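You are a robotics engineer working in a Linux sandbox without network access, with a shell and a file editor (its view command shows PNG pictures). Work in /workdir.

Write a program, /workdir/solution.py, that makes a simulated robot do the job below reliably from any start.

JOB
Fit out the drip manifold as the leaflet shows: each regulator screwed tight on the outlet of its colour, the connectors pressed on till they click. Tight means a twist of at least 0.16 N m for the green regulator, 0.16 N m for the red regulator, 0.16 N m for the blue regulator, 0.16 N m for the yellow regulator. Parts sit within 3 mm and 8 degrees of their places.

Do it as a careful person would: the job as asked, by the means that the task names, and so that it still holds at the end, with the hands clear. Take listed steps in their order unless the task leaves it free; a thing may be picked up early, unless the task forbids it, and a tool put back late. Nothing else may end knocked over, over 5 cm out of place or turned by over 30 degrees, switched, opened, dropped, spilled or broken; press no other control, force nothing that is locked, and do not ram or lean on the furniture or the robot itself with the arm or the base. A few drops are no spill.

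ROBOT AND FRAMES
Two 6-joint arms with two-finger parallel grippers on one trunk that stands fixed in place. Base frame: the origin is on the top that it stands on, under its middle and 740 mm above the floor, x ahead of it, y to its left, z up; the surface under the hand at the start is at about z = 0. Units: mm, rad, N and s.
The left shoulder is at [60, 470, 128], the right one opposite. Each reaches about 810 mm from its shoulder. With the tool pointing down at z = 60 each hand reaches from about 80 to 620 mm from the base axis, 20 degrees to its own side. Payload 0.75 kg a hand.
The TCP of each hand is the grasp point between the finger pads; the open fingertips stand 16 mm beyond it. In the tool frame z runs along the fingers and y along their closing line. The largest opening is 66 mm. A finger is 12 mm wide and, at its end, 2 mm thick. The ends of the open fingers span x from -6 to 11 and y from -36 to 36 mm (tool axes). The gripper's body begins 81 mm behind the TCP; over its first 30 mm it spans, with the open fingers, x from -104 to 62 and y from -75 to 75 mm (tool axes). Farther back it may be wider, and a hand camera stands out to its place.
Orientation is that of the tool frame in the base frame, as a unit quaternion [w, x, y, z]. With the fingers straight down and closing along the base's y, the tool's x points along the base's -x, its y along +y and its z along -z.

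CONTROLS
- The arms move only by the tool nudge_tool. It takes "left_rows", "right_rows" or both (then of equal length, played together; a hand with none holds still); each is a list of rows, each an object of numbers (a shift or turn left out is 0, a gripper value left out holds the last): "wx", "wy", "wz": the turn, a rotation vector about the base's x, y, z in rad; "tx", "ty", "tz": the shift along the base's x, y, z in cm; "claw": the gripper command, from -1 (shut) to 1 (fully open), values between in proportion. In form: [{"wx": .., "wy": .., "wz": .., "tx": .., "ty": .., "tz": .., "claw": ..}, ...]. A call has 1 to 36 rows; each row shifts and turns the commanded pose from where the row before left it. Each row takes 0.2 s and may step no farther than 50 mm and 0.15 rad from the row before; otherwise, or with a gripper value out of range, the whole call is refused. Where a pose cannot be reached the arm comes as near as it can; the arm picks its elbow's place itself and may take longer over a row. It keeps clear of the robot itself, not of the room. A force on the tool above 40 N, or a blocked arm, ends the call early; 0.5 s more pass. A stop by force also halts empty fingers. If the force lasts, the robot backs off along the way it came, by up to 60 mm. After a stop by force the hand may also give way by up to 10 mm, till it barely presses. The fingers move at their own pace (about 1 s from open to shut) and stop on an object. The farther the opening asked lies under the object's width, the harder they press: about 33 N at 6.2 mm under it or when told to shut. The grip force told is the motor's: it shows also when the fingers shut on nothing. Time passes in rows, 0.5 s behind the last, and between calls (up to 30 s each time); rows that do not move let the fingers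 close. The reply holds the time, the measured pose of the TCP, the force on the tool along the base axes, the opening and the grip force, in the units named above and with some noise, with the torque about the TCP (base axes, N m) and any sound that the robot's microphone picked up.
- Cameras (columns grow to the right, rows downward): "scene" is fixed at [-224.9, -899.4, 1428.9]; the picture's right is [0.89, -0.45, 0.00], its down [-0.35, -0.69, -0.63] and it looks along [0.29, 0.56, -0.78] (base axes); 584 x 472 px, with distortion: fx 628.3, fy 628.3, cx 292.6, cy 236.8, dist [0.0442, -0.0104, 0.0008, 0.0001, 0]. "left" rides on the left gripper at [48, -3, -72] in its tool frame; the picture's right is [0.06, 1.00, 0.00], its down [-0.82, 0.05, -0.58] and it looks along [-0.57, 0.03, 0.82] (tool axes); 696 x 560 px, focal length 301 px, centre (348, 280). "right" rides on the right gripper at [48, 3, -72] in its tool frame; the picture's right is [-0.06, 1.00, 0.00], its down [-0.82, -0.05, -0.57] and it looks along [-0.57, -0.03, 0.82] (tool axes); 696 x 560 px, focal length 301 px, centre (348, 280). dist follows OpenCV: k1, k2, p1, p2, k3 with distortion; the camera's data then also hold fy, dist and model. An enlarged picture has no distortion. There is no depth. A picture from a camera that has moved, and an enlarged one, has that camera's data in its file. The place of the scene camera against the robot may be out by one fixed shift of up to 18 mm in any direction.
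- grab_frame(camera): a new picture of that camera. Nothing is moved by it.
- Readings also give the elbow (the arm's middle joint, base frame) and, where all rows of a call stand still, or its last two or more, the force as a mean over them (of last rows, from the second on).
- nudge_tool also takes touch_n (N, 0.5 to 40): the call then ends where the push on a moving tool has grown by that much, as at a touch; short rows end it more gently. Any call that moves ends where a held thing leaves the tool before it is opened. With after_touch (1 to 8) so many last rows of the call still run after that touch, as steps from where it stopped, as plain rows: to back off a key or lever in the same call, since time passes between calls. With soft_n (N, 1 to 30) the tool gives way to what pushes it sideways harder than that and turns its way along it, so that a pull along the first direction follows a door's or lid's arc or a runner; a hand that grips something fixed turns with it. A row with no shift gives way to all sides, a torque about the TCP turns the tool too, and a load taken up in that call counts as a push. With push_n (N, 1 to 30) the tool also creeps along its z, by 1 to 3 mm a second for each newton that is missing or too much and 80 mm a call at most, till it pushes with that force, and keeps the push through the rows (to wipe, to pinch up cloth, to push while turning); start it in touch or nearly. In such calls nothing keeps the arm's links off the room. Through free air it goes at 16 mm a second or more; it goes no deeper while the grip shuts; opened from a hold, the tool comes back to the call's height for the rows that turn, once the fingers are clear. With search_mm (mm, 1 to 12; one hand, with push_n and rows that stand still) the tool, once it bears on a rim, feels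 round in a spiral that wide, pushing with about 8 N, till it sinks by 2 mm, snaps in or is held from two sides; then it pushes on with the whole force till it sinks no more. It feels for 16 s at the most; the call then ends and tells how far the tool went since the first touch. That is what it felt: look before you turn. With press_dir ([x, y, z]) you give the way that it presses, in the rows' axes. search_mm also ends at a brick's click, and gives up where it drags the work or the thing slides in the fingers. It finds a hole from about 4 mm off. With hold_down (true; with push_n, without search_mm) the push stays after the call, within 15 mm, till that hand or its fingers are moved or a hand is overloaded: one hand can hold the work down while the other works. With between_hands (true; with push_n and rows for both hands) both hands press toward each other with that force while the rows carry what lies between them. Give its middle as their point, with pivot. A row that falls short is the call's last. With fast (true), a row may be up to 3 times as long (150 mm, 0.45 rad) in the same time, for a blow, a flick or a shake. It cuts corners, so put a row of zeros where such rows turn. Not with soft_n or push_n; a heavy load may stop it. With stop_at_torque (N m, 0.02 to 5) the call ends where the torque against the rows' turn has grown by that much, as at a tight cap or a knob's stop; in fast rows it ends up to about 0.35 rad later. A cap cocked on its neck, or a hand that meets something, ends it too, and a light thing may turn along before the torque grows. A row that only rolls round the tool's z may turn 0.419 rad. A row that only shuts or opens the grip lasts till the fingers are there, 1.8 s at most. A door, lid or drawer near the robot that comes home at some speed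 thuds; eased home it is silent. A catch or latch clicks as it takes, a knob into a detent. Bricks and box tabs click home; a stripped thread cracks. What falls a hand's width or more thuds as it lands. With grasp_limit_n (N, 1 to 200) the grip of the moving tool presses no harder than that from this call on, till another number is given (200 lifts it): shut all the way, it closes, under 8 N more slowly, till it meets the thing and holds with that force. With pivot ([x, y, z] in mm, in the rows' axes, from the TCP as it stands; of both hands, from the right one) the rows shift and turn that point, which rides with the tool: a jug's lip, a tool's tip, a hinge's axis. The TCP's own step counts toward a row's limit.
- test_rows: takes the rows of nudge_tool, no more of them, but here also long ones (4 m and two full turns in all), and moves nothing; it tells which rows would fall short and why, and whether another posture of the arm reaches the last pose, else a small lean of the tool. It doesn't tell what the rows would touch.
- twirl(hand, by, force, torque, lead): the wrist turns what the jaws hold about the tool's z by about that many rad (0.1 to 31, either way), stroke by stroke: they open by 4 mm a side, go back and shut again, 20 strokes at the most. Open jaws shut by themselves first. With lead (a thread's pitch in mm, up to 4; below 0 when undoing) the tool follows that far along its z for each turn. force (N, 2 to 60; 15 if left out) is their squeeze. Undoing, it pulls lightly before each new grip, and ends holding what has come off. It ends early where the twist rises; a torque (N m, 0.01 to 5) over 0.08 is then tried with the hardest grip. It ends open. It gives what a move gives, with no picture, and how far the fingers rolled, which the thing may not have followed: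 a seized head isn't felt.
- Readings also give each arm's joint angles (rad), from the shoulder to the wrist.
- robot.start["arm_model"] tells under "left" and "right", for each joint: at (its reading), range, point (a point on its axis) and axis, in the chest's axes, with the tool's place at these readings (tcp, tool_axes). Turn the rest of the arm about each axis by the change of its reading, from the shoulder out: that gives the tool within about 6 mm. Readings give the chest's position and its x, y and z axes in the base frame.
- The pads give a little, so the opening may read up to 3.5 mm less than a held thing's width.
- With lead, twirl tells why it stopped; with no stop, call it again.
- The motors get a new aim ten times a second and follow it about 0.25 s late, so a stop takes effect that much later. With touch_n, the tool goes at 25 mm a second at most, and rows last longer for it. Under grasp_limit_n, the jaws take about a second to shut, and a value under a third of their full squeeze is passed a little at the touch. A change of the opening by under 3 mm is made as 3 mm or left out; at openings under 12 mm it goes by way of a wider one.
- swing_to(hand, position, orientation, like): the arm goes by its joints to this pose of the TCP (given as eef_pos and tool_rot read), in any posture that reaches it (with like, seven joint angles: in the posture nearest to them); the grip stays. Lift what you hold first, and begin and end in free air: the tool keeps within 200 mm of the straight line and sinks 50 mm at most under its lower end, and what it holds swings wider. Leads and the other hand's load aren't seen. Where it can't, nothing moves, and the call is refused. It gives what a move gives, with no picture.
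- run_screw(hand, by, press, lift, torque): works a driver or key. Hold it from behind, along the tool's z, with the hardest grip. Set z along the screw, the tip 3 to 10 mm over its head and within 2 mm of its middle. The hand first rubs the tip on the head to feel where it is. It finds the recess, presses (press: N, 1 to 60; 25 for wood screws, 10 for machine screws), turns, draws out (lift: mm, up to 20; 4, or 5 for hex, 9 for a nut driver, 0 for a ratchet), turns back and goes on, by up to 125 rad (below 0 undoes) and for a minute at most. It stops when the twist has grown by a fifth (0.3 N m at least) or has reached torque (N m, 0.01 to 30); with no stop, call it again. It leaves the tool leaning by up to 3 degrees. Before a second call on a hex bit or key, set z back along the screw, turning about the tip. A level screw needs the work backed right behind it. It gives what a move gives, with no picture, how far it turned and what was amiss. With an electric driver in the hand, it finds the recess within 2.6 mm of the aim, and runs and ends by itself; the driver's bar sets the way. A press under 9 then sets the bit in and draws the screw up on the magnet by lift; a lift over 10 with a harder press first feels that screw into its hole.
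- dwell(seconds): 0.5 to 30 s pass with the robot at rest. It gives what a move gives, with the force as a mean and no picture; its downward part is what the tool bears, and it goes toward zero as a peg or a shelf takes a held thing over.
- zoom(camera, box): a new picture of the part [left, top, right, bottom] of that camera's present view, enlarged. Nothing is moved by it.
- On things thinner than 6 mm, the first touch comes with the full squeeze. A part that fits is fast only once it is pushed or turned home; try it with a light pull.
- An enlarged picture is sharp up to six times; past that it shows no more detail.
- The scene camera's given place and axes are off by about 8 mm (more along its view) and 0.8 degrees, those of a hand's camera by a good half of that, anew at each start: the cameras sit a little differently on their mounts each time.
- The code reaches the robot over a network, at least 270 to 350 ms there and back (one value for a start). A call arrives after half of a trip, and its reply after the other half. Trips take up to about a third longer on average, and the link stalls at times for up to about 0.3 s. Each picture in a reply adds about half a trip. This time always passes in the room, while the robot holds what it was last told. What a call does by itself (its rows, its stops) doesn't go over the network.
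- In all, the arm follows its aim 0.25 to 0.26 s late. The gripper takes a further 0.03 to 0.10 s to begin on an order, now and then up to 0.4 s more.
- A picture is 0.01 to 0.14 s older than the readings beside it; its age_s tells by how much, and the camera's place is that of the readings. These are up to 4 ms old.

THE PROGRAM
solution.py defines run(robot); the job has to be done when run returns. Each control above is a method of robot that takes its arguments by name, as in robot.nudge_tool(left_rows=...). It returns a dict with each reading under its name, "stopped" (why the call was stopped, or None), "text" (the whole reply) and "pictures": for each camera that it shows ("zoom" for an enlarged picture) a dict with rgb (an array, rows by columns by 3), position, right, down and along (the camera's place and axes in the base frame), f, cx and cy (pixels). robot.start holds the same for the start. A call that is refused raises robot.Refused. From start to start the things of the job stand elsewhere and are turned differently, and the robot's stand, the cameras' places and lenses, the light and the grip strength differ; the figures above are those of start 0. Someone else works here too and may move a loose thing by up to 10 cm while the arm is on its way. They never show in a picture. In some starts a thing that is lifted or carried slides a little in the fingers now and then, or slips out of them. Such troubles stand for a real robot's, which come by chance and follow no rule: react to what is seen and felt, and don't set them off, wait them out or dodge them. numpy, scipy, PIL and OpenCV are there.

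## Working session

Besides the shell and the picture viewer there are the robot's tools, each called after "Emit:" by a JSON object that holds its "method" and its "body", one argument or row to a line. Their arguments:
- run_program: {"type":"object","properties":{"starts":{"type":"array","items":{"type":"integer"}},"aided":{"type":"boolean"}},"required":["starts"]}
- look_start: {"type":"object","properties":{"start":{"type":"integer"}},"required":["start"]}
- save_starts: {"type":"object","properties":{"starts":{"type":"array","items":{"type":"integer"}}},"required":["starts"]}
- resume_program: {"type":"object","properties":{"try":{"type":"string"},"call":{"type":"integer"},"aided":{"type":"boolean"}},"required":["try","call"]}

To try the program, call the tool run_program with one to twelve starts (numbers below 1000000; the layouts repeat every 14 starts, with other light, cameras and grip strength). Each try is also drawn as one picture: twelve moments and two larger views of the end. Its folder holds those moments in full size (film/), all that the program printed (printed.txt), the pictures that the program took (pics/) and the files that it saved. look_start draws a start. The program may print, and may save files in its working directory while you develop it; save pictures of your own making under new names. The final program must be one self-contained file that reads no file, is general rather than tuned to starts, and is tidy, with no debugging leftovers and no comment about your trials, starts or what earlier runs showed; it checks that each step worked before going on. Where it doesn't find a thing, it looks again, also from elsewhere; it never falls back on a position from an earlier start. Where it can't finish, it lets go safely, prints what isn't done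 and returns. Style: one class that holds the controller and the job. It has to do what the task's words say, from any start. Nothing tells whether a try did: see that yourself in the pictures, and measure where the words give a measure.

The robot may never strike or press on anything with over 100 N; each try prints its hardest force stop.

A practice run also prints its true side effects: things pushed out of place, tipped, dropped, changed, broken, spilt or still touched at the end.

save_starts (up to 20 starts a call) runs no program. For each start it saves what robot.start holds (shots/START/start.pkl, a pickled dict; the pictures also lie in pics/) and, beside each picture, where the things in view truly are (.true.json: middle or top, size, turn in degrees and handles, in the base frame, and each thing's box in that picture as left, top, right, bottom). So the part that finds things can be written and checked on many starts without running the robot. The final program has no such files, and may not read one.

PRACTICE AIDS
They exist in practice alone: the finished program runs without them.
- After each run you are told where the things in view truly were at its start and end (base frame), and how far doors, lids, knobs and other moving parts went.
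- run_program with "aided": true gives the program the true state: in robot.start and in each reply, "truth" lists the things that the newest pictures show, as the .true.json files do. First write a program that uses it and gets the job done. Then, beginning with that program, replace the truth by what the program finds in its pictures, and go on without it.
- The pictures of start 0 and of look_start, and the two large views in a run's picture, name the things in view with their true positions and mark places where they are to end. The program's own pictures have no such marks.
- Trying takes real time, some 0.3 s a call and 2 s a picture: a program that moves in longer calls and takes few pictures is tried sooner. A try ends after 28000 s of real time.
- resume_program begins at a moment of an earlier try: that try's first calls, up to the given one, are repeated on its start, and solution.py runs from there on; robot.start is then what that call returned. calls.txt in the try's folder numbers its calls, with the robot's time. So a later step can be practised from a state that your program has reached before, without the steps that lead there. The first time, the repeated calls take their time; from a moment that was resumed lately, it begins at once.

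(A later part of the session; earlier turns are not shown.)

```bash
cd /workdir; ls; ls dev; wc -l src/*; cat dev/build.sh; cat src/a_head.py
```

```text
__pycache__
dev
pics
runs
shots
solution.py
src
src_v1
src_v2
src_v3
start0
__pycache__
ba.log
ba.py
ba2.py
build.sh
data2.pkl
dims.pkl
fing.py
fing2.py
holds.py
kin.py
kin2.py
lg.sh
mm.py
models.py
mont.py
mounts.pkl
off.py
ov.py
sub.py
t1.py
t10.py
t11.py
t12.py
t13.py
t2.py
t3.py
t4.py
t5.py
t6.py
t7.py
t8.py
t9.py
tape.py
util.py
vis.py
  113 src/a_head.py
  309 src/b_geom.py
  509 src/c_est.py
  251 src/d_move.py
  406 src/e_job.py
   20 src/exp.py
    8 src/full.py
  136 src/z_dev.py
 1752 total
#!/bin/bash
cd /workdir/src; cat a_head.py b_geom.py c_est.py d_move.py e_job.py z_dev.py ${1:-exp.py} > /workdir/solution.py; python3 -m py_compile /workdir/solution.py && wc -l /workdir/solution.py
"""Fit out the drip manifold: strainers, collars, regulators, then hose connectors.

The arms' readings are some millimetres and degrees off, so one Kalman filter holds the errors of
both arms, the cameras' mounts and the poses of all things.  Each picture corrects it by fitting
the things' outlines to the edges that it shows.  Lengths are in mm, angles in rad.
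"""
from contextlib import suppress
from types import SimpleNamespace as Record

import cv2
import numpy as np
from scipy.spatial.transform import Rotation

HANDS = {"left": 1, "right": -1}
OTHER = {"left": "right", "right": "left"}
JOINTS = [0, 1, 3, 4, 5, 6]
COLOURS = ("green", "red", "blue", "yellow")
UP = np.array([0.0, 0.0, 1.0])
EYE = np.eye(3)
POINTING_DOWN = np.diag([-1.0, 1.0, -1.0])
TIP = 16.0          # from the TCP to the fingertips
WRIST = 200.0       # from the TCP back to the wrist's centre
STRETCH = 590.0     # from the shoulder to the wrist's centre, at the most
POLE = 58.0         # radius of the foot of the robot's trunk
BOARD = 9.0         # top of the board over the table
BEYOND = 295.0      # how far past the manifold the leaflet may stand
TOUCH = 8.0         # N beyond the joints' friction that count as a touch
LEAN = 0.63         # of the tool that takes a lying part
PITCH = 1.8         # of the outlets' threads
STROKE = 2.2        # the wrist's roll to either side while it screws
SNUG = 0.1          # N m at which a light grip stops turning a regulator
TIGHT = 0.25        # N m that the regulator then has to resist
CHANCE_MATCH = 0.3  # share of an outline that may lie on edges by chance
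GOOD_MATCH = 0.42   # that must do so for it to be trusted
FOUND_MATCH = 0.5   # for a thing to count as found anew
CLEAR_MATCH = 0.8   # and for no other pose to be worth trying

# An arm's unknowns, with their spreads: joint offsets, sag of shoulder and elbow, shift of the
# stand, what is left over at the tool (it fades as the arm moves on), and the camera's mount.
OFFSETS, SAG, STAND, SLACK, MOUNT = (slice(0, 6), slice(6, 8), slice(8, 11), slice(11, 17),
                                     slice(17, 23))
ARM_SPREAD = np.r_[0.03, 0.015, 0.015, [0.06] * 3, [0.015] * 2, [8.0] * 3,
                   [0.5] * 3, [0.003] * 3, [5.0] * 3, [0.008] * 3]

# Profiles of the round things, from the foot up.  A row: radius, height, fillet, how its circle
# shows (1 as a silhouette, 2 as a change of colour too), and how the wall above it shows (1 always,
# 2 from the side only).
PROFILES = {
    "strainer": [(0, 0.4, 0, 0, 0), (8.0, 0.4, 1, 1, 1), (7.9, 3, 0, 2, 0), (7.3, 3.1, 0, 0, 2),
                 (7.3, 26.5, 0, 0, 0), (7.8, 26.6, 0, 2, 1), (8.0, 30.6, 0, 1, 0),
                 (6.55, 32.2, 0, 1, 0), (0, 32.2, 0, 0, 0)],
    "collar": [(10, 0, 0, 0, 0), (12.4, 0, 1, 1, 1), (12.4, 11.6, 1.2, 1, 0),
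               (8.7, 12.4, 1.2, 1, 0), (8.7, 0, 1, 1, 0), (10, 0, 0, 0, 0)],
    "regulator": [(0, 0.25, 0, 0, 0), (17.6, 0.25, 0.5, 1, 1), (18.25, 22.25, 0.5, 1, 0),
                  (17.1, 22.35, 0, 0, 1), (16.85, 45.5, 1, 1, 0), (15.2, 46.5, 0, 2, 0),
                  (15.5, 49.6, 1, 1, 0), (7.8, 49.6, 0, 0, 1), (7.6, 61.9, 0, 0, 0),
                  (8.3, 62.0, 0, 2, 0), (8.2, 65.1, 0, 2, 0), (7.65, 65.2, 0, 0, 1),
                  (7.75, 66.7, 0, 1, 0), (6.0, 68.5, 0, 1, 0), (0, 68.5, 0, 0, 0)],
    "connector": [(0, 0.1, 0, 0, 0), (14.2, 0.1, 0.3, 1, 1), (14.7, 17.4, 0, 1, 0),
                  (12.95, 20.6, 0, 2, 1), (13.3, 32.6, 0, 1, 0), (6.25, 35, 0, 0, 1),
                  (6.6, 51, 0, 1, 1), (5.2, 56.6, 0, 1, 0), (0, 56.6, 0, 0, 0)],
    "outlet": [(0, -0.3, 0, 0, 0), (17.15, -0.3, 1.5, 1, 1), (17.15, 7.65, 1.5, 1, 0),
               (12.9, 6.85, 0, 2, 1), (12.85, 21, 1.5, 1, 0), (9.25, 23.2, 1.5, 1, 0),
               (9, 1, 0, 0, 0), (0, 1, 0, 0, 0)],
}

RIBBED = ("regulator", "connector")     # their outlines aren't quite round
STEPS = (1.0, 1.5, 2.2, 3.2)            # at which an outline may be sampled

# The manifold's frame lies on the board under its middle; y runs along the pipe.
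OUTLETS = np.array([[0.0, y, 60.0] for y in (120, 40, -40, -120)])
LABEL = np.array([-47.55, 0.0, -41.7])          # middle of a label, from its outlet
LABEL_FRAMES = ((9.6, 30.1), (4.7, 25.2))       # half sizes of its coloured and its white field
PIPE_HEIGHT, PIPE_RADIUS = 37.0, 24.0
PLATE = ((-60, -180, 0), (45, 180, 18))         # opposite corners of the manifold's foot plate
PIPE = ((-20, -176, 20), (20, 176, 56))         # and of a box that its pipe fills

# A finger as half-spaces n . (x, y outward from the pad, z) <= limit, and its three clearest edges.
FINGER_NORMALS = np.array([[0, 0, 1], [0, 0, -1], [0, -1, -0.1], [0, 1, 0.46], [1, 0, 0.19],
                           [-1, 0, 0.37]])
FINGER_LIMITS = np.array([16.0, 81.0, -1.6, 9.1, 11.8, 7.3])
FINGER_EDGES = (((8.75, 0, 16), (-1.4, -0.11, 15.8), 10),
                ((-1.4, -0.11, 15.8), (-18.26, 4.61, -30), 30),
                ((13.71, 14, -11.24), (8.34, 1.68, 16.23), 20))
FINGER_CORNERS = np.array([(10, -1, 17), (-3, -1, 17), (10, 3, 17), (-26, 4, -45), (19, 4, -40),
                           (19, 30, -40), (22, 60, -50)])

# Points on the gripper's body, on its camera and on the wrist, in the tool's frame.
GRIPPER_BODY = np.array([(x, y, -81) for x in (-25, 10, 45) for y in range(-75, 76, 25)]
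                        + [(x, y, z) for x in (-104, -65, 62) for y in (-30, 0, 30) for z in (-81, -111)]
                        + [(x, y, z) for x, z in ((65, -60), (30, -84)) for y in (-22, 22)]
                        + [(x, y, z) for x in (-40, 40) for y in (-40, 40) for z in (-160, -240)], float)
YAWS = np.radians(np.arange(-180, 180, 15))

# Per kind of part, in the leaflet's order: the colour that gives it away; the grip (fingertips over
# the foot, offset along the tool's x, width, squeeze); and over the outlet's origin, the top of what
# it goes onto, its foot when it has been put on, its foot when it is home, and the leeway there.
KINDS = {
    "strainer": Record(colour="white", tips=24.0, offset=3.0, width=16, squeeze=10,
                       mouth=22.5, rest=2.5, seat=1.3, leeway=10.0),
    "collar": Record(colour="red", tips=4.0, offset=3.0, width=25, squeeze=3,
                     mouth=33.5, rest=22.7, seat=22.4, leeway=4.5),
    "regulator": Record(colour=None, tips=31.0, offset=0.0, width=34, squeeze=25,
                        mouth=35.0, rest=15.0, seat=9.5, leeway=3.0),
    "connector": Record(colour="dark", tips=26.0, offset=2.0, width=26, squeeze=200,
                        mouth=78.0, rest=62.0, seat=59.5, leeway=5.0),
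}

# Viewpoints of the left hand (x, y, z, yaw), for a look at the manifold and at the hand's own side.
MANIFOLD_VIEWS = [(235, 130, 280, 0), (215, 190, 230, -0.45), (215, 50, 210, 0.25),
                  (170, 150, 300, 0), (330, 130, 280, 0), (300, 200, 280, -1.2), (420, 170, 240, 0)]
TABLE_VIEWS = [(250, 250, 230, 0), (350, 290, 220, 0.3)]
SEARCH_SPOTS = [(x, y) for x in (140, 260, 330, 410) for y in (110, -110, 330, -330)]
```

```bash
cd /workdir; cat src/b_geom.py
```

```text
def unit(v):
    return v / np.maximum(np.linalg.norm(v, axis=-1, keepdims=True), 1e-12)


def length(v):
    return float(np.linalg.norm(v))


def turn(rotvec):
    return cv2.Rodrigues(np.asarray(rotvec, float))[0]


def rotvec(matrix):
    return Rotation.from_matrix(matrix).as_rotvec()


def between(a, b):
    """The least rotation that takes direction a to direction b."""
    cross = np.cross(a, b)
    return turn(unit(cross) * np.arctan2(length(cross), a @ b))


def circle(count):
    """So many level directions, all round."""
    angles = np.arange(count) * 2 * np.pi / count
    return np.c_[np.cos(angles), np.sin(angles), 0 * angles]


def downward(yaw):
    return turn(UP * yaw) @ POINTING_DOWN


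def row(shift, spin):
    return dict(zip(("tx", "ty", "tz", "wx", "wy", "wz"), np.r_[shift / 10, spin].tolist()))


def claw(opening):
    return min(1.0, opening / 33 - 1)


def twists(point, axes):
    """Columns (v, w): shifts along the axes, then turns about them through the point."""
    return np.block([[axes, np.cross(point, axes.T).T], [np.zeros((3, 3)), axes]])


def forward(model, joints, chest):
    """Points on the joints' axes, these axes and the tool's pose, as the motors read them."""
    rot, shift, points, axes = EYE, np.zeros(3), [], []
    for j, angle in zip(JOINTS, joints):
        point, axis = rot @ model["point"][j] + shift, unit(rot @ model["axis"][j])
        step = turn(axis * (angle - model["at"][j]))
        rot, shift = step @ rot, step @ (shift - point) + point
        points.append(point + chest)
        axes.append(axis)
    return Record(points=np.array(points), axes=np.array(axes),
                  tcp=rot @ model["tcp"] + shift + chest, rot=rot @ np.array(model["tool_axes"]).T)


def lathe(profile):
    """A solid of revolution: its profile, the walls' normals and a grid of what lies inside."""
    rows = np.array(profile, float)
    steps = np.diff(rows[:, :2], axis=0)
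    radius, height = rows[:, :2].max(0)
    corners = np.c_[np.where(rows[:, 0] > 0, rows[:, 0], -3), rows[:, 1] + 2]
    grid = np.zeros((int(4 * height + 16), int(4 * radius + 8)), np.uint8)
    cv2.fillPoly(grid, [np.round(corners * 64).astype(np.int32)], 1, shift=4)
    inside = cv2.distanceTransform(grid, cv2.DIST_L2, 3) > 1.8 + 1.2 * rows[:, 2].max()
    shape = Record(rows=rows, normals=unit(np.c_[steps[:, 1], -steps[:, 0]]), inside=inside,
                   radius=radius, height=height)
    shape.samples = {step: profile_samples(shape, step) for step in STEPS}
    return shape


def profile_samples(shape, step):
    """Places on the circles and on the walls of a shape where its outline may run."""
    circles, walls = [], []
    for k in range(1, len(shape.rows) - 1):
        corner, (fillet, mark, wall) = shape.rows[k, :2], shape.rows[k, 2:]
        below, above = shape.normals[k - 1], shape.normals[k]
        if mark:
            centre = corner - fillet * (below + above) / (1 + below @ above)
            convex = below[0] * above[1] - below[1] * above[0] > 0.05
            angles = np.linspace(-np.pi, np.pi, int(2 * np.pi * corner[0] / step), endpoint=False)
            circles += [(*centre, fillet, *below, *above, angle, mark, convex) for angle in angles]
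        if wall:
            run = shape.rows[k + 1, :2] - corner
            places = np.arange(fillet + step / 2, length(run) - shape.rows[k + 1, 2], step)
            walls += [(*(corner + unit(run) * s), *above, side, wall) for s in places for side in (1, -1)]
    return np.array(circles), np.array(walls)


def outline(shape, eye, step):
    """Points and tangents of a shape's edges as seen from the eye, all in the shape's frame."""
    circles, walls = shape.samples[step]
    distance = max(np.hypot(eye[0], eye[1]), 1e-6)
    below, above, angle = circles[:, 3:5], circles[:, 5:7], circles[:, 7]
    sight = unit(np.c_[distance * np.cos(angle) - circles[:, 0], eye[2] - circles[:, 1]])
    facing = np.c_[(sight * below).sum(1), (sight * above).sum(1)]
    rim = (facing.prod(1) < 0) & (circles[:, 9] > 0)
    grazing = np.c_[sight[:, 1], -sight[:, 0]]
    grazing *= np.sign((grazing * (below + above)).sum(1, keepdims=True))
    place = circles[:, :2] + circles[:, 2:3] * np.where(rim[:, None], grazing, unit(below + above))
    shown = rim | ((circles[:, 8] > 1) & (facing.min(1) > 0.12))
    cosine = (walls[:, 0] - walls[:, 3] * (eye[2] - walls[:, 1]) / walls[:, 2]) / distance
    sides = np.c_[walls[:, :2], walls[:, 4] * np.arccos(np.clip(cosine, -1, 1)),
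                  -walls[:, 3], walls[:, 2], 0 * cosine]
    sides = sides[(abs(cosine) < 0.98) & ((walls[:, 5] < 2) | (abs(eye[2]) < 1.2 * distance))]
    rows = np.r_[np.c_[place, angle, np.tile(UP, (len(angle), 1))][shown], sides]
    angle = rows[:, 2] + np.arctan2(eye[1], eye[0])
    out = np.c_[np.cos(angle), np.sin(angle), 0 * angle]
    return (rows[:, :1] * out + rows[:, 1:2] * UP,
            rows[:, 3:4] * out + rows[:, 4:5] * UP + rows[:, 5:6] * np.cross(UP, out))


def straight_edges(edges):
    """Points and tangents along edges given as (one end, other end, number of points)."""
    points = [np.linspace(a, b, n + 2)[1:-1] for a, b, n in edges]
    tangents = [np.tile(unit(np.subtract(b, a)), (n, 1)) for a, b, n in edges]
    return np.concatenate(points), np.concatenate(tangents)


def label_edges(outlet):
    edges = []
    for x, y in LABEL_FRAMES:
        corners = outlet + LABEL + np.array([[x, y, 0], [-x, y, 0], [-x, -y, 0], [x, -y, 0]])
        edges += [(a, b, int(length(a - b) / 4)) for a, b in zip(corners, np.roll(corners, 1, 0))]
    return straight_edges(edges)


def finger_edges(gap):
    points, tangents = straight_edges(FINGER_EDGES)
    points[:, 1] += gap / 2
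    return np.r_[points, points * [1, -1, 1]], np.r_[tangents, tangents * [-1, 1, -1]]


def behind_shape(shape, points, eye):
    """Which points the shape hides from the eye, all in the shape's frame."""
    rays = unit(eye - points)
    middle, reach = UP * shape.height / 2, np.hypot(shape.radius, shape.height / 2)
    nearest = ((middle - points) * rays).sum(1)
    near = np.linalg.norm(points + nearest[:, None] * rays - middle, axis=1) < reach
    near &= nearest > -reach
    hidden = np.zeros(len(points), bool)
    if near.any():
        along = nearest[near, None] + np.arange(-reach, reach, 0.8)
        probes = points[near, None] + along[..., None] * rays[near, None]
        rows, columns = shape.inside.shape
        row = np.clip((4 * probes[..., 2] + 8).astype(int), 0, rows - 1)
        column = np.minimum((4 * np.hypot(probes[..., 0], probes[..., 1])).astype(int), columns - 1)
        hidden[near] = (shape.inside[row, column] & (along > 0.5)).any(1)
    return hidden


def behind_fingers(points, eye, gap, margin):
    """Which points the fingers hide from the eye, all in the tool's frame."""
    hidden = np.zeros(len(points), bool)
    for side in (1, -1):
        start = points * [1, side, 1] - [0, gap / 2, 0]
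        room = FINGER_LIMITS + margin - start @ FINGER_NORMALS.T
        rate = ((eye - points) * [1, side, 1]) @ FINGER_NORMALS.T + 1e-9
        enter = np.where(rate < 0, room / rate, 0).max(1)
        leave = np.where(rate > 0, room / rate, 1).min(1)
        hidden |= enter < leave
    return hidden


def behind_pipe(points, eye):
    """Which points the pipe hides from the eye, all in the manifold's frame."""
    start = points[:, ::2] - [0, PIPE_HEIGHT]
    rays = unit(eye[::2] - points[:, ::2])
    nearest = -(start * rays).sum(1)
    miss = np.linalg.norm(start + nearest[:, None] * rays, axis=1)
    return (nearest > 0) & (miss < PIPE_RADIUS) & (abs(points[:, 1]) < PIPE[1][1] + 10)


def project(camera, points):
    local = (points - camera.eye) @ camera.axes
    depth = np.maximum(local[..., 2], 1e-3)
    return camera.centre + camera.f * local[..., :2] / depth[..., None], depth


def hull_pixels(camera, points):
    """The corners of the convex hull of these points in the picture, if all lie before the camera."""
    pixels, depth = project(camera, points)
    return cv2.convexHull(np.round(pixels * (depth.min() > 5)).astype(np.int32))


def cast(camera, pixels, height):
    """Where the rays through these pixels meet a level plane."""
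    rays = np.c_[(pixels - camera.centre) / camera.f, np.ones(len(pixels))] @ camera.axes.T
    return camera.eye + rays * ((height - camera.eye[2]) / np.minimum(rays[:, 2], -1e-3))[:, None]


def edge_normals(camera, points, tangents):
    """Pixels of edge points, the edges' normals, and how far a twist shifts them along these."""
    pixels, depth = project(camera, points)
    along = unit(project(camera, points + 0.05 * tangents)[0] - pixels)
    normals = np.c_[along[:, 1], -along[:, 0]]
    slant = (normals * (pixels - camera.centre)).sum(1) / camera.f
    rate = np.c_[normals, -slant] * (camera.f / depth)[:, None] @ camera.axes.T
    return pixels, normals, np.c_[rate, np.cross(points, rate)]


def sample(image, pixels):
    pixels = np.asarray(pixels, np.float32)
    return cv2.remap(image, pixels[..., 0], pixels[..., 1], cv2.INTER_LINEAR,
                     borderMode=cv2.BORDER_REPLICATE)


def opponent_colours(rgb):
    mix = np.array([[0.33, 0.33, 0.33], [0.8, -0.8, 0], [0.45, 0.45, -0.9]], np.float32)
    return cv2.transform(cv2.GaussianBlur(rgb.astype(np.float32), (0, 0), 0.8), mix)


def nearest_edges(image, pixels, normals, radius):
    """For each pixel: how far along its normal an edge lies, and how distinct that is (0 to 1)."""
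    steps = np.arange(-radius - 1, radius + 1.01, 0.5)
    line = pixels[:, None] + steps[:, None] * normals[:, None]
    aside = (normals[:, ::-1] * [-1.3, 1.3])[:, None]
    profile = (sample(image, line - aside) + sample(image, line) + sample(image, line + aside)) / 3
    rise = np.linalg.norm(profile[:, 2:] - profile[:, :-2], axis=2)
    before, here, after, steps = rise[:, :-2], rise[:, 1:-1], rise[:, 2:], steps[2:-2]
    contrast = here / (profile[:, 2:-2, 0] + 35) * ((here >= before) & (here > after))
    best = np.arange(len(pixels)), (np.sqrt(contrast) * np.exp(-0.8 * (steps / radius) ** 2)).argmax(1)
    bend = np.minimum(before[best] - 2 * here[best] + after[best], -1e-6)
    offset = steps[best[1]] + np.clip(0.25 * (before[best] - after[best]) / bend, -0.25, 0.25)
    return offset, np.clip(contrast[best] / 0.07, 0, 1) ** 2


def edge_tensor(image, scale):
    """The squares and the product of the resized picture's slopes, relative to its brightness."""
    small = cv2.resize(image, None, fx=scale, fy=scale, interpolation=cv2.INTER_AREA)
    small = cv2.GaussianBlur(small, (0, 0), 0.8)
    dx, dy = cv2.Sobel(small, -1, 1, 0), cv2.Sobel(small, -1, 0, 1)
    norm = (8 * (small[..., 0] + 35)) ** -2
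    return [cv2.transform(a * b, np.ones((1, 3))) * norm for a, b in ((dx, dx), (dx, dy), (dy, dy))]


def edge_directions(image, scale):
    """Eight maps of the picture, resized: how much of an edge there is across each direction."""
    xx, xy, yy = edge_tensor(image, scale)
    maps = np.stack([np.sqrt(np.clip(c * c * xx + 2 * c * s * xy + s * s * yy, 0, 0.005))
                     for c, s, _ in circle(16)[:8].tolist()])
    return maps - maps.mean(0)


def busy_pixels(image, allowed, size):
    """The middles of patches of about this size with sharp edges in all directions, busiest first."""
    xx, xy, yy = edge_tensor(image, 1.0)
    weight = allowed * (xx + yy > 0.022 ** 2) / (xx + yy + 1e-9)
    xx, xy, yy = (cv2.GaussianBlur(part * weight, (0, 0), size / 3) for part in (xx, xy, yy))
    busy = (xx + yy - np.hypot(xx - yy, 2 * xy)) / 2
    peaks = (busy == cv2.dilate(busy, np.ones((int(size) | 1,) * 2))) & (busy > 0.045)
    return np.argwhere(peaks)[np.argsort(-busy[peaks]), ::-1].astype(float)


def best_shift(maps, pixels, normals, radius):
    """The shift of an outline, within the radius, that lays it best on the edges; and its score."""
    every = slice(None, None, 1 + len(pixels) // 130)
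    direction = np.round(np.arctan2(normals[every, 1], normals[every, 0]) * 8 / np.pi).astype(int) % 8
    u, v = np.round(pixels[every]).astype(int).T
    steps = np.arange(-int(radius), int(radius) + 1)
    rows = np.clip(v[:, None] + steps, 0, maps.shape[1] - 1)
    columns = np.clip(u[:, None] + steps, 0, maps.shape[2] - 1)
    score = maps[direction[:, None, None], rows[:, :, None], columns[:, None, :]].mean(0)
    score *= np.exp(-0.3 * (steps[:, None] ** 2 + steps ** 2) / radius ** 2)
    row, column = np.unravel_index(score.argmax(), score.shape)
    return np.array([steps[column], steps[row]], float), score.max()


def wood_colour(rgb):
    """The board's colour in this picture, or None where it shows too little of it."""
    pixels = rgb[::4, ::4].reshape(-1, 3) + 1.0
    warm, yellow = np.log(pixels[:, :2] / pixels[:, 1:]).T
    wood = (abs(warm - 0.28) < 0.2) & (abs(yellow - 0.38) < 0.28) & (pixels[:, 0] > 120)
    return np.median(pixels[wood], axis=0) if wood.mean() > 0.06 else None


def colour_masks(rgb, wood):
    """Where the picture shows each of the colours that matter, judged against the board's."""
    logs = np.log((cv2.GaussianBlur(rgb, (0, 0), 0.8) + np.float32(8)) / (wood + 8).astype(np.float32))
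    light, warm, yellow = logs.mean(2), logs[..., 0] - logs[..., 1], logs[..., 1] - logs[..., 2]
    standing_out = cv2.morphologyEx(logs[..., 2], cv2.MORPH_TOPHAT, np.ones((61, 61), np.uint8))
    return {"red": (warm > 0.3) & (yellow < 0.25),
            "green": (warm < -0.42) & (yellow > -0.05),
            "blue": (yellow < -0.55) & (warm < -0.2),
            "yellow": (yellow > 0.4) & (abs(warm) < 0.2),
            "white": (logs[..., 2] > 0.3) & (yellow < -0.16) & (standing_out > 0.3),
            "dark": (light < -0.6) & (yellow < -0.14) & (yellow > -0.55) & (warm < 0.03),
            "wood": (warm > -0.12) & (warm < 0.15) & (abs(yellow) < 0.2)}


def blobs(mask):
    """The convex hulls of a mask's patches, each with the number of pixels within its border."""
    closed = cv2.morphologyEx(mask.astype(np.uint8), cv2.MORPH_CLOSE, np.ones((3, 3), np.uint8))
    borders = cv2.findContours(closed, cv2.RETR_EXTERNAL, cv2.CHAIN_APPROX_SIMPLE)[0]
    return [(cv2.convexHull(border)[:, 0].astype(float), cv2.contourArea(border))
            for border in borders if cv2.contourArea(border) > 20]


def footprint(camera, hull, height):
    """Middle, short side and long side of the rectangle round a blob laid on a level plane."""
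    middle, sides, _ = cv2.minAreaRect(cast(camera, hull, height)[:, :2].astype(np.float32))
    return np.r_[middle, height], min(sides), max(sides)


SHAPES = {kind: lathe(profile) for kind, profile in PROFILES.items()}
```

```bash
cd /workdir; cat src/c_est.py | head -420
```

```text
class Unfinished(Exception):
    """A step could not be done."""


class Mishap(Exception):
    """A step went wrong, and may be tried again."""


class ManifoldFitter:
    def __init__(self, robot):
        self.robot = robot
        self.now = robot.start
        self.chest = np.array(robot.start["chest position"])
        self.state, self.cov = np.zeros(0), np.zeros((0, 0))
        self.arms = {hand: self.new_arm(hand) for hand in HANDS}
        self.manifold = self.new_thing("manifold")
        self.parts = [self.new_thing(kind, KINDS[kind].colour or colour)
                      for kind in KINDS for colour in COLOURS]
        self.outlet_colours = []

    # ---- the estimate: arms, cameras and things ----

    def new_unknowns(self, spread):
        first = len(self.state)
        self.state = np.r_[self.state, np.zeros(len(spread))]
        self.cov = np.pad(self.cov, (0, len(spread)))
        self.cov[first:, first:] = np.diag(np.square(spread))
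        return slice(first, len(self.state))

    def new_arm(self, hand):
        position, rot, _ = self.reading(hand)
        picture = self.now["pictures"][hand]
        lens = np.array([47.5, -2.9 * HANDS[hand], -72.0])
        return Record(slot=self.new_unknowns(ARM_SPREAD), model=self.now["arm_model"][hand],
                      lens=lens, lens_axes=rot.T @ self.picture_axes(picture),
                      lens_bias=picture["position"] - position - rot @ lens,
                      last_view=(position, rot), wood=np.array([217.0, 167.0, 111.0]), told=rot,
                      held=None, tries=0, pushes=[0.0])

    def new_thing(self, kind, colour=None):
        return Record(kind=kind, colour=colour, shape=SHAPES.get(kind), slot=self.new_unknowns([1.0] * 6),
                      axes=EYE, hand=None, known=False, outlet=None, match=0.0, shown=0.0, searches=0,
                      clicked=False)

    def reading(self, hand):
        rot = Rotation.from_quat(np.roll(self.now[hand + "_tool_rot"], -1)).as_matrix()
        return np.array(self.now[hand + "_eef_pos"]), rot, np.array(self.now[hand + "_joint angles"])[JOINTS]

    def gap(self, hand):
        return self.now[hand + "_finger_gap"]

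    @staticmethod
    def picture_axes(picture):
        return Rotation.from_matrix(np.c_[picture["right"], picture["down"], picture["along"]]).as_matrix()

    def bend(self, hand, chain):
        """The motion that takes the tool from where it is read to where it truly is."""
        errors = self.state[self.arms[hand].slot]
        levers = np.cross(chain.points[4] - chain.points[1:3], -UP) / 400
        levers = (levers * chain.axes[1:3]).sum(1)
        angles = errors[OFFSETS] + np.r_[0, errors[SAG] * levers, 0, 0, 0]
        rot, shift = EYE, errors[STAND] + errors[SLACK][:3]
        for point, axis, angle in zip(chain.points, chain.axes, angles):
            step = turn(axis * angle)
            rot, shift = rot @ step, shift + rot @ (point - step @ point)
        step = turn(errors[SLACK][3:])
        tcp = rot @ chain.tcp + shift
        return step @ rot, step @ (shift - tcp) + tcp, levers

    def tool(self, hand, reading=None):
        """The tool's true pose, with its twist for each unknown."""
        arm = self.arms[hand]
        position, rot, joints = reading or self.reading(hand)
        chain = forward(arm.model, joints, self.chest)
        bend, shift, levers = self.bend(hand, chain)
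        origin = bend @ position + shift
        turns = np.r_[np.cross(chain.points, chain.axes).T, chain.axes.T]
        free = twists(origin, EYE)
        rates = np.zeros((6, len(self.state)))
        rates[:, arm.slot] = np.c_[turns, turns[:, 1:3] * levers, free[:, :3], free, np.zeros((6, 6))]
        return Record(origin=origin, axes=bend @ rot, rates=rates)

    def camera(self, view):
        arm, tool = self.arms[view.hand], self.tool(view.hand, view.reading)
        mount = self.state[arm.slot][MOUNT]
        eye = tool.origin + tool.axes @ (arm.lens + mount[:3])
        rates = tool.rates.copy()
        rates[:, arm.slot][:, MOUNT] = twists(eye, tool.axes)
        return Record(eye=eye, axes=tool.axes @ turn(mount[3:]) @ arm.lens_axes, f=view.f,
                      centre=view.centre, rates=rates, tool=tool)

    def carrier(self, thing, tool=None):
        """The frame that a thing rides on: a tool, the manifold or the room."""
        if thing.hand:
            return tool or self.tool(thing.hand)
        if thing.outlet is not None:
            return self.pose(self.manifold)
        return Record(origin=np.zeros(3), axes=EYE, rates=np.zeros((6, len(self.state))))

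    def pose(self, thing, tool=None):
        """A thing's pose, with its twist for each unknown."""
        frame, values = self.carrier(thing, tool), self.state[thing.slot]
        origin = frame.origin + frame.axes @ values[:3]
        rates = frame.rates.copy()
        rates[:, thing.slot] = twists(origin, frame.axes)
        return Record(origin=origin, axes=frame.axes @ turn(values[3:]) @ thing.axes, rates=rates)

    def shift(self, thing, origin, axes):
        """Believe a thing to be at this pose, as surely as before."""
        frame = self.carrier(thing)
        self.state = self.state.copy()
        self.state[thing.slot] = np.r_[(origin - frame.origin) @ frame.axes, 0, 0, 0]
        thing.axes, thing.known = frame.axes.T @ axes, True

    def put(self, thing, origin, axes, spread):
        """Believe a thing to be at this pose, within a spread in the frame that it rides on."""
        self.shift(thing, origin, axes)
        self.cov = self.cov.copy()
        self.cov[thing.slot] = self.cov[:, thing.slot] = 0
        self.doubt(thing, spread)

    def doubt(self, thing, spread):
        self.cov = self.cov.copy()
        self.cov[thing.slot, thing.slot] += np.diag(np.square(spread))

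    def fade_slack(self, view):
        arm = self.arms[view.hand]
        position, rot, _ = view.reading
        keep = np.exp(-0.05 - length(position - arm.last_view[0]) / 120
                      - length(rotvec(rot @ arm.last_view[1].T)))
        arm.last_view = position, rot
        slack = np.arange(len(self.state))[arm.slot][SLACK]
        factors = np.ones(len(self.state))
        factors[slack] = keep
        self.state, self.cov = self.state * factors, self.cov * np.outer(factors, factors)
        self.cov[slack, slack] += (1 - keep ** 2) * ARM_SPREAD[SLACK] ** 2

    def correct(self, prior, terms, scales):
        """One robust Gauss-Newton step from the prior on these terms; gives the covariance."""
        step = np.zeros(len(self.state))
        for scale in scales:
            information, pull = np.zeros_like(self.cov), np.zeros_like(step)
            for term in terms:
                residual = term.offsets - term.shifts @ (term.rates @ step)
                weighted = term.shifts.T * term.weights / (1 + (residual / scale) ** 2) ** 2
                information += term.rates.T @ (weighted @ term.shifts) @ term.rates
                pull += term.rates.T @ (weighted @ term.offsets)
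            cov = np.linalg.solve(np.eye(len(step)) + self.cov @ information, self.cov)
            step = cov @ (pull + information @ (self.state - prior)) + prior - self.state
        self.state = self.state + step
        return (cov + cov.T) / 2

    def outlet(self, index):
        """The origin of an outlet."""
        manifold = self.pose(self.manifold)
        return manifold.origin + manifold.axes @ OUTLETS[index]

    def solids(self, tool=None, hand=None):
        """The round things that stand about, or are in this hand, each with its pose."""
        solids = [Record(thing=part, shape=part.shape, **vars(self.pose(part, tool)))
                  for part in self.parts if part.known and part.hand in (None, hand)]
        if self.manifold.known:
            solids += [Record(thing=self.manifold, shape=SHAPES["outlet"], origin=self.outlet(index),
                              axes=self.pose(self.manifold).axes) for index in range(len(OUTLETS))]
        return solids

    # ---- looking ----

    def picture(self, hand, at=None, zoom=2.0):
        """A picture of the hand's camera, enlarged round a point if one is given."""
        arm = self.arms[hand]
        if at is None:
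            picture = self.robot.grab_frame(camera=hand)["pictures"][hand]
        else:
            wide = self.robot.start["pictures"][hand]
            size = np.array(wide["rgb"].shape[1::-1])
            whole = Record(hand=hand, reading=None, f=wide["f"], centre=size / 2)
            half = size / 2 / zoom
            middle = np.clip(project(self.camera(whole), at)[0], half, size - half)
            box = [int(value) for value in np.r_[middle - half, middle + half]]
            picture = self.robot.zoom(camera=hand, box=box)["pictures"]["zoom"]
        rot = self.picture_axes(picture) @ arm.lens_axes.T
        position = picture["position"] - arm.lens_bias - rot @ arm.lens
        rgb = np.ascontiguousarray(picture["rgb"][..., :3])
        wood = wood_colour(rgb) if at is None else None
        if wood is not None:
            arm.wood = wood
        view = Record(hand=hand, reading=(position, rot, self.reading(hand)[2]), gap=self.gap(hand),
                      rgb=rgb, image=opponent_colours(rgb), f=picture["f"], maps=None, masks=None,
                      centre=np.array([picture["cx"], picture["cy"]]) - 0.5,
                      size=np.array(rgb.shape[1::-1]), scale=min(1.0, 300 / picture["f"]))
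        return view

    def maps(self, view):
        if view.maps is None:
            view.maps = edge_directions(view.image, view.scale)
        return view.maps

    def masks(self, view):
        if view.masks is None:
            view.masks = colour_masks(view.rgb, self.arms[view.hand].wood)
        return view.masks

    def contours(self, view, things):
        """The edges of these things that the picture ought to show, in each thing's own frame."""
        camera = self.camera(view)
        tool, solids, contours = camera.tool, self.solids(camera.tool, view.hand), []
        for solid in solids:
            middle, depth = project(camera, solid.origin + solid.axes[:, 2] * solid.shape.height / 2)
            solid.pixel, solid.span = middle, camera.f * (0.6 * solid.shape.height + 20) / depth
            solid.shown = depth > 30 and (abs(middle - view.size / 2) < view.size / 2 + 2 * solid.span).all()
            solid.step = STEPS[abs(np.array(STEPS) - 2.5 * depth / camera.f).argmin()]
        for solid in solids:
            if not solid.shown or not any(solid.thing is thing for thing in things):
                continue
            pose = self.pose(solid.thing, tool)
            points, tangents = outline(solid.shape, (camera.eye - solid.origin) @ solid.axes, solid.step)
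            offset = (solid.origin - pose.origin) @ pose.axes
            points = points + offset
            if solid.thing.hand and solid.thing.kind == "collar":
                across = tool.axes[:, 1] @ pose.axes
                points -= np.outer(points @ across, across) * np.clip(1 - view.gap / (2 * solid.shape.radius), 0, 0.3)
            if solid.thing is self.manifold:
                points, tangents = map(np.concatenate, zip((points, tangents), label_edges(offset)))
            world = pose.origin + points @ pose.axes.T
            shown = (abs(project(camera, world)[0] - view.size / 2) < view.size / 2 - 6).all(1)
            shown &= ~behind_fingers((world - tool.origin) @ tool.axes, (camera.eye - tool.origin) @ tool.axes,
                                     view.gap, -0.5 if solid.thing.hand else 1.2)
            if self.manifold.known:
                frame = self.pose(self.manifold)
                shown &= ~behind_pipe((world - frame.origin) @ frame.axes, (camera.eye - frame.origin) @ frame.axes)
            for other in solids:
                if other.shown and length(other.pixel - solid.pixel) < other.span + 2 * solid.span:
                    shown[shown] = ~behind_shape(other.shape, (world[shown] - other.origin) @ other.axes,
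                                                 (camera.eye - other.origin) @ other.axes)
            if shown.sum() >= 20:
                contours.append(Record(thing=solid.thing, points=points[shown], tangents=tangents[shown],
                                       shown=shown.mean(), extent=shown.sum() * solid.step))
        return contours

    def finger_contour(self, view):
        camera = self.camera(view)
        points, tangents = finger_edges(view.gap)
        pixels = project(camera, camera.tool.origin + points @ camera.tool.axes.T)[0]
        shown = (abs(pixels - view.size / 2) < view.size / 2 - 6).all(1)
        return Record(thing=None, points=points[shown], tangents=tangents[shown])

    def edge_term(self, camera, contour):
        """Where a contour falls in the picture, and how the unknowns move it."""
        pose = self.pose(contour.thing, camera.tool) if contour.thing else camera.tool
        points = pose.origin + contour.points @ pose.axes.T
        pixels, normals, shifts = edge_normals(camera, points, contour.tangents @ pose.axes.T)
        per_mm = camera.f / project(camera, points.mean(0))[1]
        weight = min(1, 40 / len(points)) / (0.4 ** 2 + (0.2 * per_mm) ** 2)
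        return Record(pixels=pixels, normals=normals, shifts=shifts, rates=pose.rates - camera.rates,
                      per_mm=per_mm, weights=np.full(len(points), weight))

    def rough_term(self, view, contour):
        """Lay a contour on the edges as a whole, as far as it is uncertain."""
        term = self.edge_term(self.camera(view), contour)
        variance = ((term.shifts @ (term.rates @ self.cov @ term.rates.T)) * term.shifts).sum(1)
        radius = np.clip((3 * np.sqrt(variance.max()) + term.per_mm) * view.scale, 3, 42)
        pixels = (term.pixels + 0.5) * view.scale - 0.5
        shift, term.score = best_shift(self.maps(view), pixels, term.normals, radius)
        term.offsets = term.normals @ shift / view.scale
        term.weights = term.weights / 10
        return term

    def fit_finely(self, view, contours, prior, radii):
        """Draw each point of the contours to its nearest edge; note how well each then matches."""
        for radius in np.array(radii) / np.sqrt(view.scale):
            camera, before = self.camera(view), self.state
            terms = [self.edge_term(camera, contour) for contour in contours]
            for term in terms:
                term.offsets, term.distinct = nearest_edges(view.image, term.pixels, term.normals, radius)
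                term.weights = term.weights * term.distinct
            cov = self.correct(prior, terms, [radius, radius / 2, radius / 2.5])
        for contour, term in zip(contours, terms):
            residual = term.offsets - term.shifts @ (term.rates @ (self.state - before))
            rough = 0.27 if contour.thing and contour.thing.kind in RIBBED else 0.15
            contour.match = (term.distinct * (abs(residual) < 0.5 + rough * term.per_mm)).mean()
        return cov

    def fit(self, view, things):
        """Correct the estimate by these things' edges; a thing that doesn't match is left out."""
        self.fade_slack(view)
        prior, fingers = self.state, []
        if not self.arms[view.hand].held and view.gap > 15:
            fingers = [contour for contour in [self.finger_contour(view)] if len(contour.points) > 30]
        for thing in things:
            thing.match, thing.shown = 0.0, 0.0
        terms = [self.rough_term(view, contour) for contour in self.contours(view, things)]
        if terms:
            self.correct(prior, terms, np.array([60, 20, 10, 5]) / view.scale)
        contours = self.contours(view, things) + fingers
        if contours:
            self.fit_finely(view, contours, prior, (6, 4.5, 3.5, 3))
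        good = [contour for contour in contours if contour.match > GOOD_MATCH]
        if good:
            self.cov = self.fit_finely(view, good, prior, (3, 2.5))
        else:
            self.state = prior
        for contour in contours:
            if contour.thing:
                contour.thing.match = max(contour.thing.match, contour.match)
                contour.thing.shown = max(contour.thing.shown, contour.shown)
        return contours

    def fit_from(self, view, part, poses, spread, favour):
        """Fit a part from where it is believed to be, and from the likeliest of these other poses,
        which have to match better by the favour.  The fit that explains most of the picture is kept;
        tells whether it is to be trusted."""
        before = self.state, self.cov
        results = [(0.0, 0.0, *before, part.axes)]

        def attempt(bonus):
            extent = sum(contour.extent for contour in self.fit(view, [part]) if contour.thing)
            if part.match > GOOD_MATCH:
                results.append((extent * (part.match + bonus - CHANCE_MATCH), part.match,
                                self.state, self.cov, part.axes))
            return part.match + bonus > CLEAR_MATCH

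        def promise(pose):
            self.state, self.cov = before
            self.put(part, *pose, spread)
            return sum(self.rough_term(view, contour).score for contour in self.contours(view, [part]))

        if not (part.known and attempt(favour)):
            for pose in sorted(poses, key=promise, reverse=True)[:4]:
                promise(pose)
                if attempt(0):
                    break
        _, part.match, self.state, self.cov, part.axes = max(results, key=lambda result: result[0])
        part.known = True
        return part.match > GOOD_MATCH

    def landmarks(self, but=None):
        """The things to fit: a strainer in its outlet lies loose there and shows too little."""
        return [self.manifold] + [part for part in self.parts if part is not but
                                  and not (part.kind == "strainer" and part.outlet is not None)]

    def inspect(self, hand, part, poses=(), spread=None, favour=0.2):
        """Take an enlarged picture of a part and fit it; tells whether it was made out."""
        view = self.picture(hand, self.middle(part, 0.25 if part.hand else 0.5))
        self.fit(view, self.landmarks(but=part))
        return self.fit_from(view, part, poses, spread, favour)

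    def calibrate_mount(self, view):
        """Find the camera's place on the hand from the fingers, the darkest things that it sees."""
        arm, contour, prior = self.arms[view.hand], self.finger_contour(view), self.state
        camera, light = self.camera(view), np.log(view.image[..., 0] + 20)
        points = camera.tool.origin + contour.points @ camera.tool.axes.T
        inward = 4 * self.edge_term(camera, contour).normals
        shifts = 1.5 * np.mgrid[-12:13, -12:13, -14:15].reshape(3, -1).T
        pixels = project(camera, points - (shifts @ camera.tool.axes.T)[:, None])[0]
        contrast = np.clip(sample(light, pixels - inward) - sample(light, pixels + inward), -0.7, 0.7)
        self.state = prior.copy()
        self.state[arm.slot][MOUNT][:3] += shifts[contrast.mean(1).argmax()]
        cov = self.fit_finely(view, [contour], prior, (8, 6, 4, 3))
        found = contour.match > 0.7
        self.state, self.cov = (self.state, cov) if found else (prior, self.cov)
        return found

    def find_labels(self, view):
        """The four coloured labels in a row, in order along it: (colour, middle, hull) each."""
        camera, height, found = self.camera(view), BOARD + OUTLETS[0, 2] + LABEL[2], []
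        for colour in COLOURS:
            for hull, _ in blobs(self.masks(view)[colour]):
                middle, short, long = footprint(camera, hull, height)
                if 12 < short < 29 and 48 < long < 74:
                    found.append(Record(colour=colour, middle=middle))
        for first in found:
            for last in found:
                if 195 < length(first.middle - last.middle) < 285:
                    places = np.linspace(first.middle, last.middle, 4)
                    row = [min(found, key=lambda label: length(label.middle - place)) for place in places]
                    if len({label.colour for label in row}) == 4 and all(
                            length(label.middle - place) < 15 for label, place in zip(row, places)):
                        yield row

    def find_marks(self, view):
        """The manifold's labels and coloured rings in the picture, and the pose that they suggest."""
        camera = self.camera(view)
        for row in self.find_labels(view):
            along = unit(row[0].middle - row[-1].middle)
            axes = np.c_[np.cross(along, UP), along, UP]
            marks = []
            for label, outlet in zip(row, OUTLETS):
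                marks.append((outlet + LABEL, label.middle))
                for hull, _ in blobs(self.masks(view)[label.colour]):
                    middle, short, long = footprint(camera, hull, BOARD + outlet[2] + 6)
                    if 15 < short and 27 < long < 52 and length((middle - label.middle + axes @ LABEL)[:2]) < 25:
                        marks.append((outlet + 6 * UP, middle))
            if len(marks) >= 6:
                points, places = np.repeat(marks, 2, axis=0).transpose(1, 0, 2)
                origin = np.mean([label.middle for label in row], axis=0) - axes @ LABEL
                return Record(view=view, thing=self.manifold, points=points, pixels=project(camera, places)[0],
                              tangents=np.tile(EYE[:2], (len(marks), 1)), origin=np.r_[origin[:2], BOARD],
                              axes=axes, colours=[label.colour for label in row])
        return None

    def fit_marks(self, sightings):
        """Place the manifold and correct both arms by all sightings of its marks at once."""
        self.put(self.manifold, sightings[0].origin, sightings[0].axes, [60, 60, 0.01, 1e-4, 1e-4, 0.5])
        self.outlet_colours = sightings[0].colours
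        prior = self.state
        for scale in (200, 100, 50, 20, 10, 10):
            terms = [self.edge_term(self.camera(marks.view), marks) for marks in sightings]
            for term, marks in zip(terms, sightings):
                term.offsets = ((marks.pixels - term.pixels) * term.normals).sum(1)
                term.weights[:] = (3 * term.per_mm) ** -2
            cov = self.correct(prior, terms, [2 * scale, scale])
        self.cov = cov

    def unexplained(self, view):
        """Where the picture shows neither the fingers nor any known thing."""
        camera = self.camera(view)
        tool, free = camera.tool, np.zeros(view.size[::-1], np.float32)
        free[3:int(0.62 * view.size[1]), 3:-3] = 1
        hulls = [self.silhouette(camera, solid, solid.shape.rows, 2.5) for solid in self.solids(tool, view.hand)]
```

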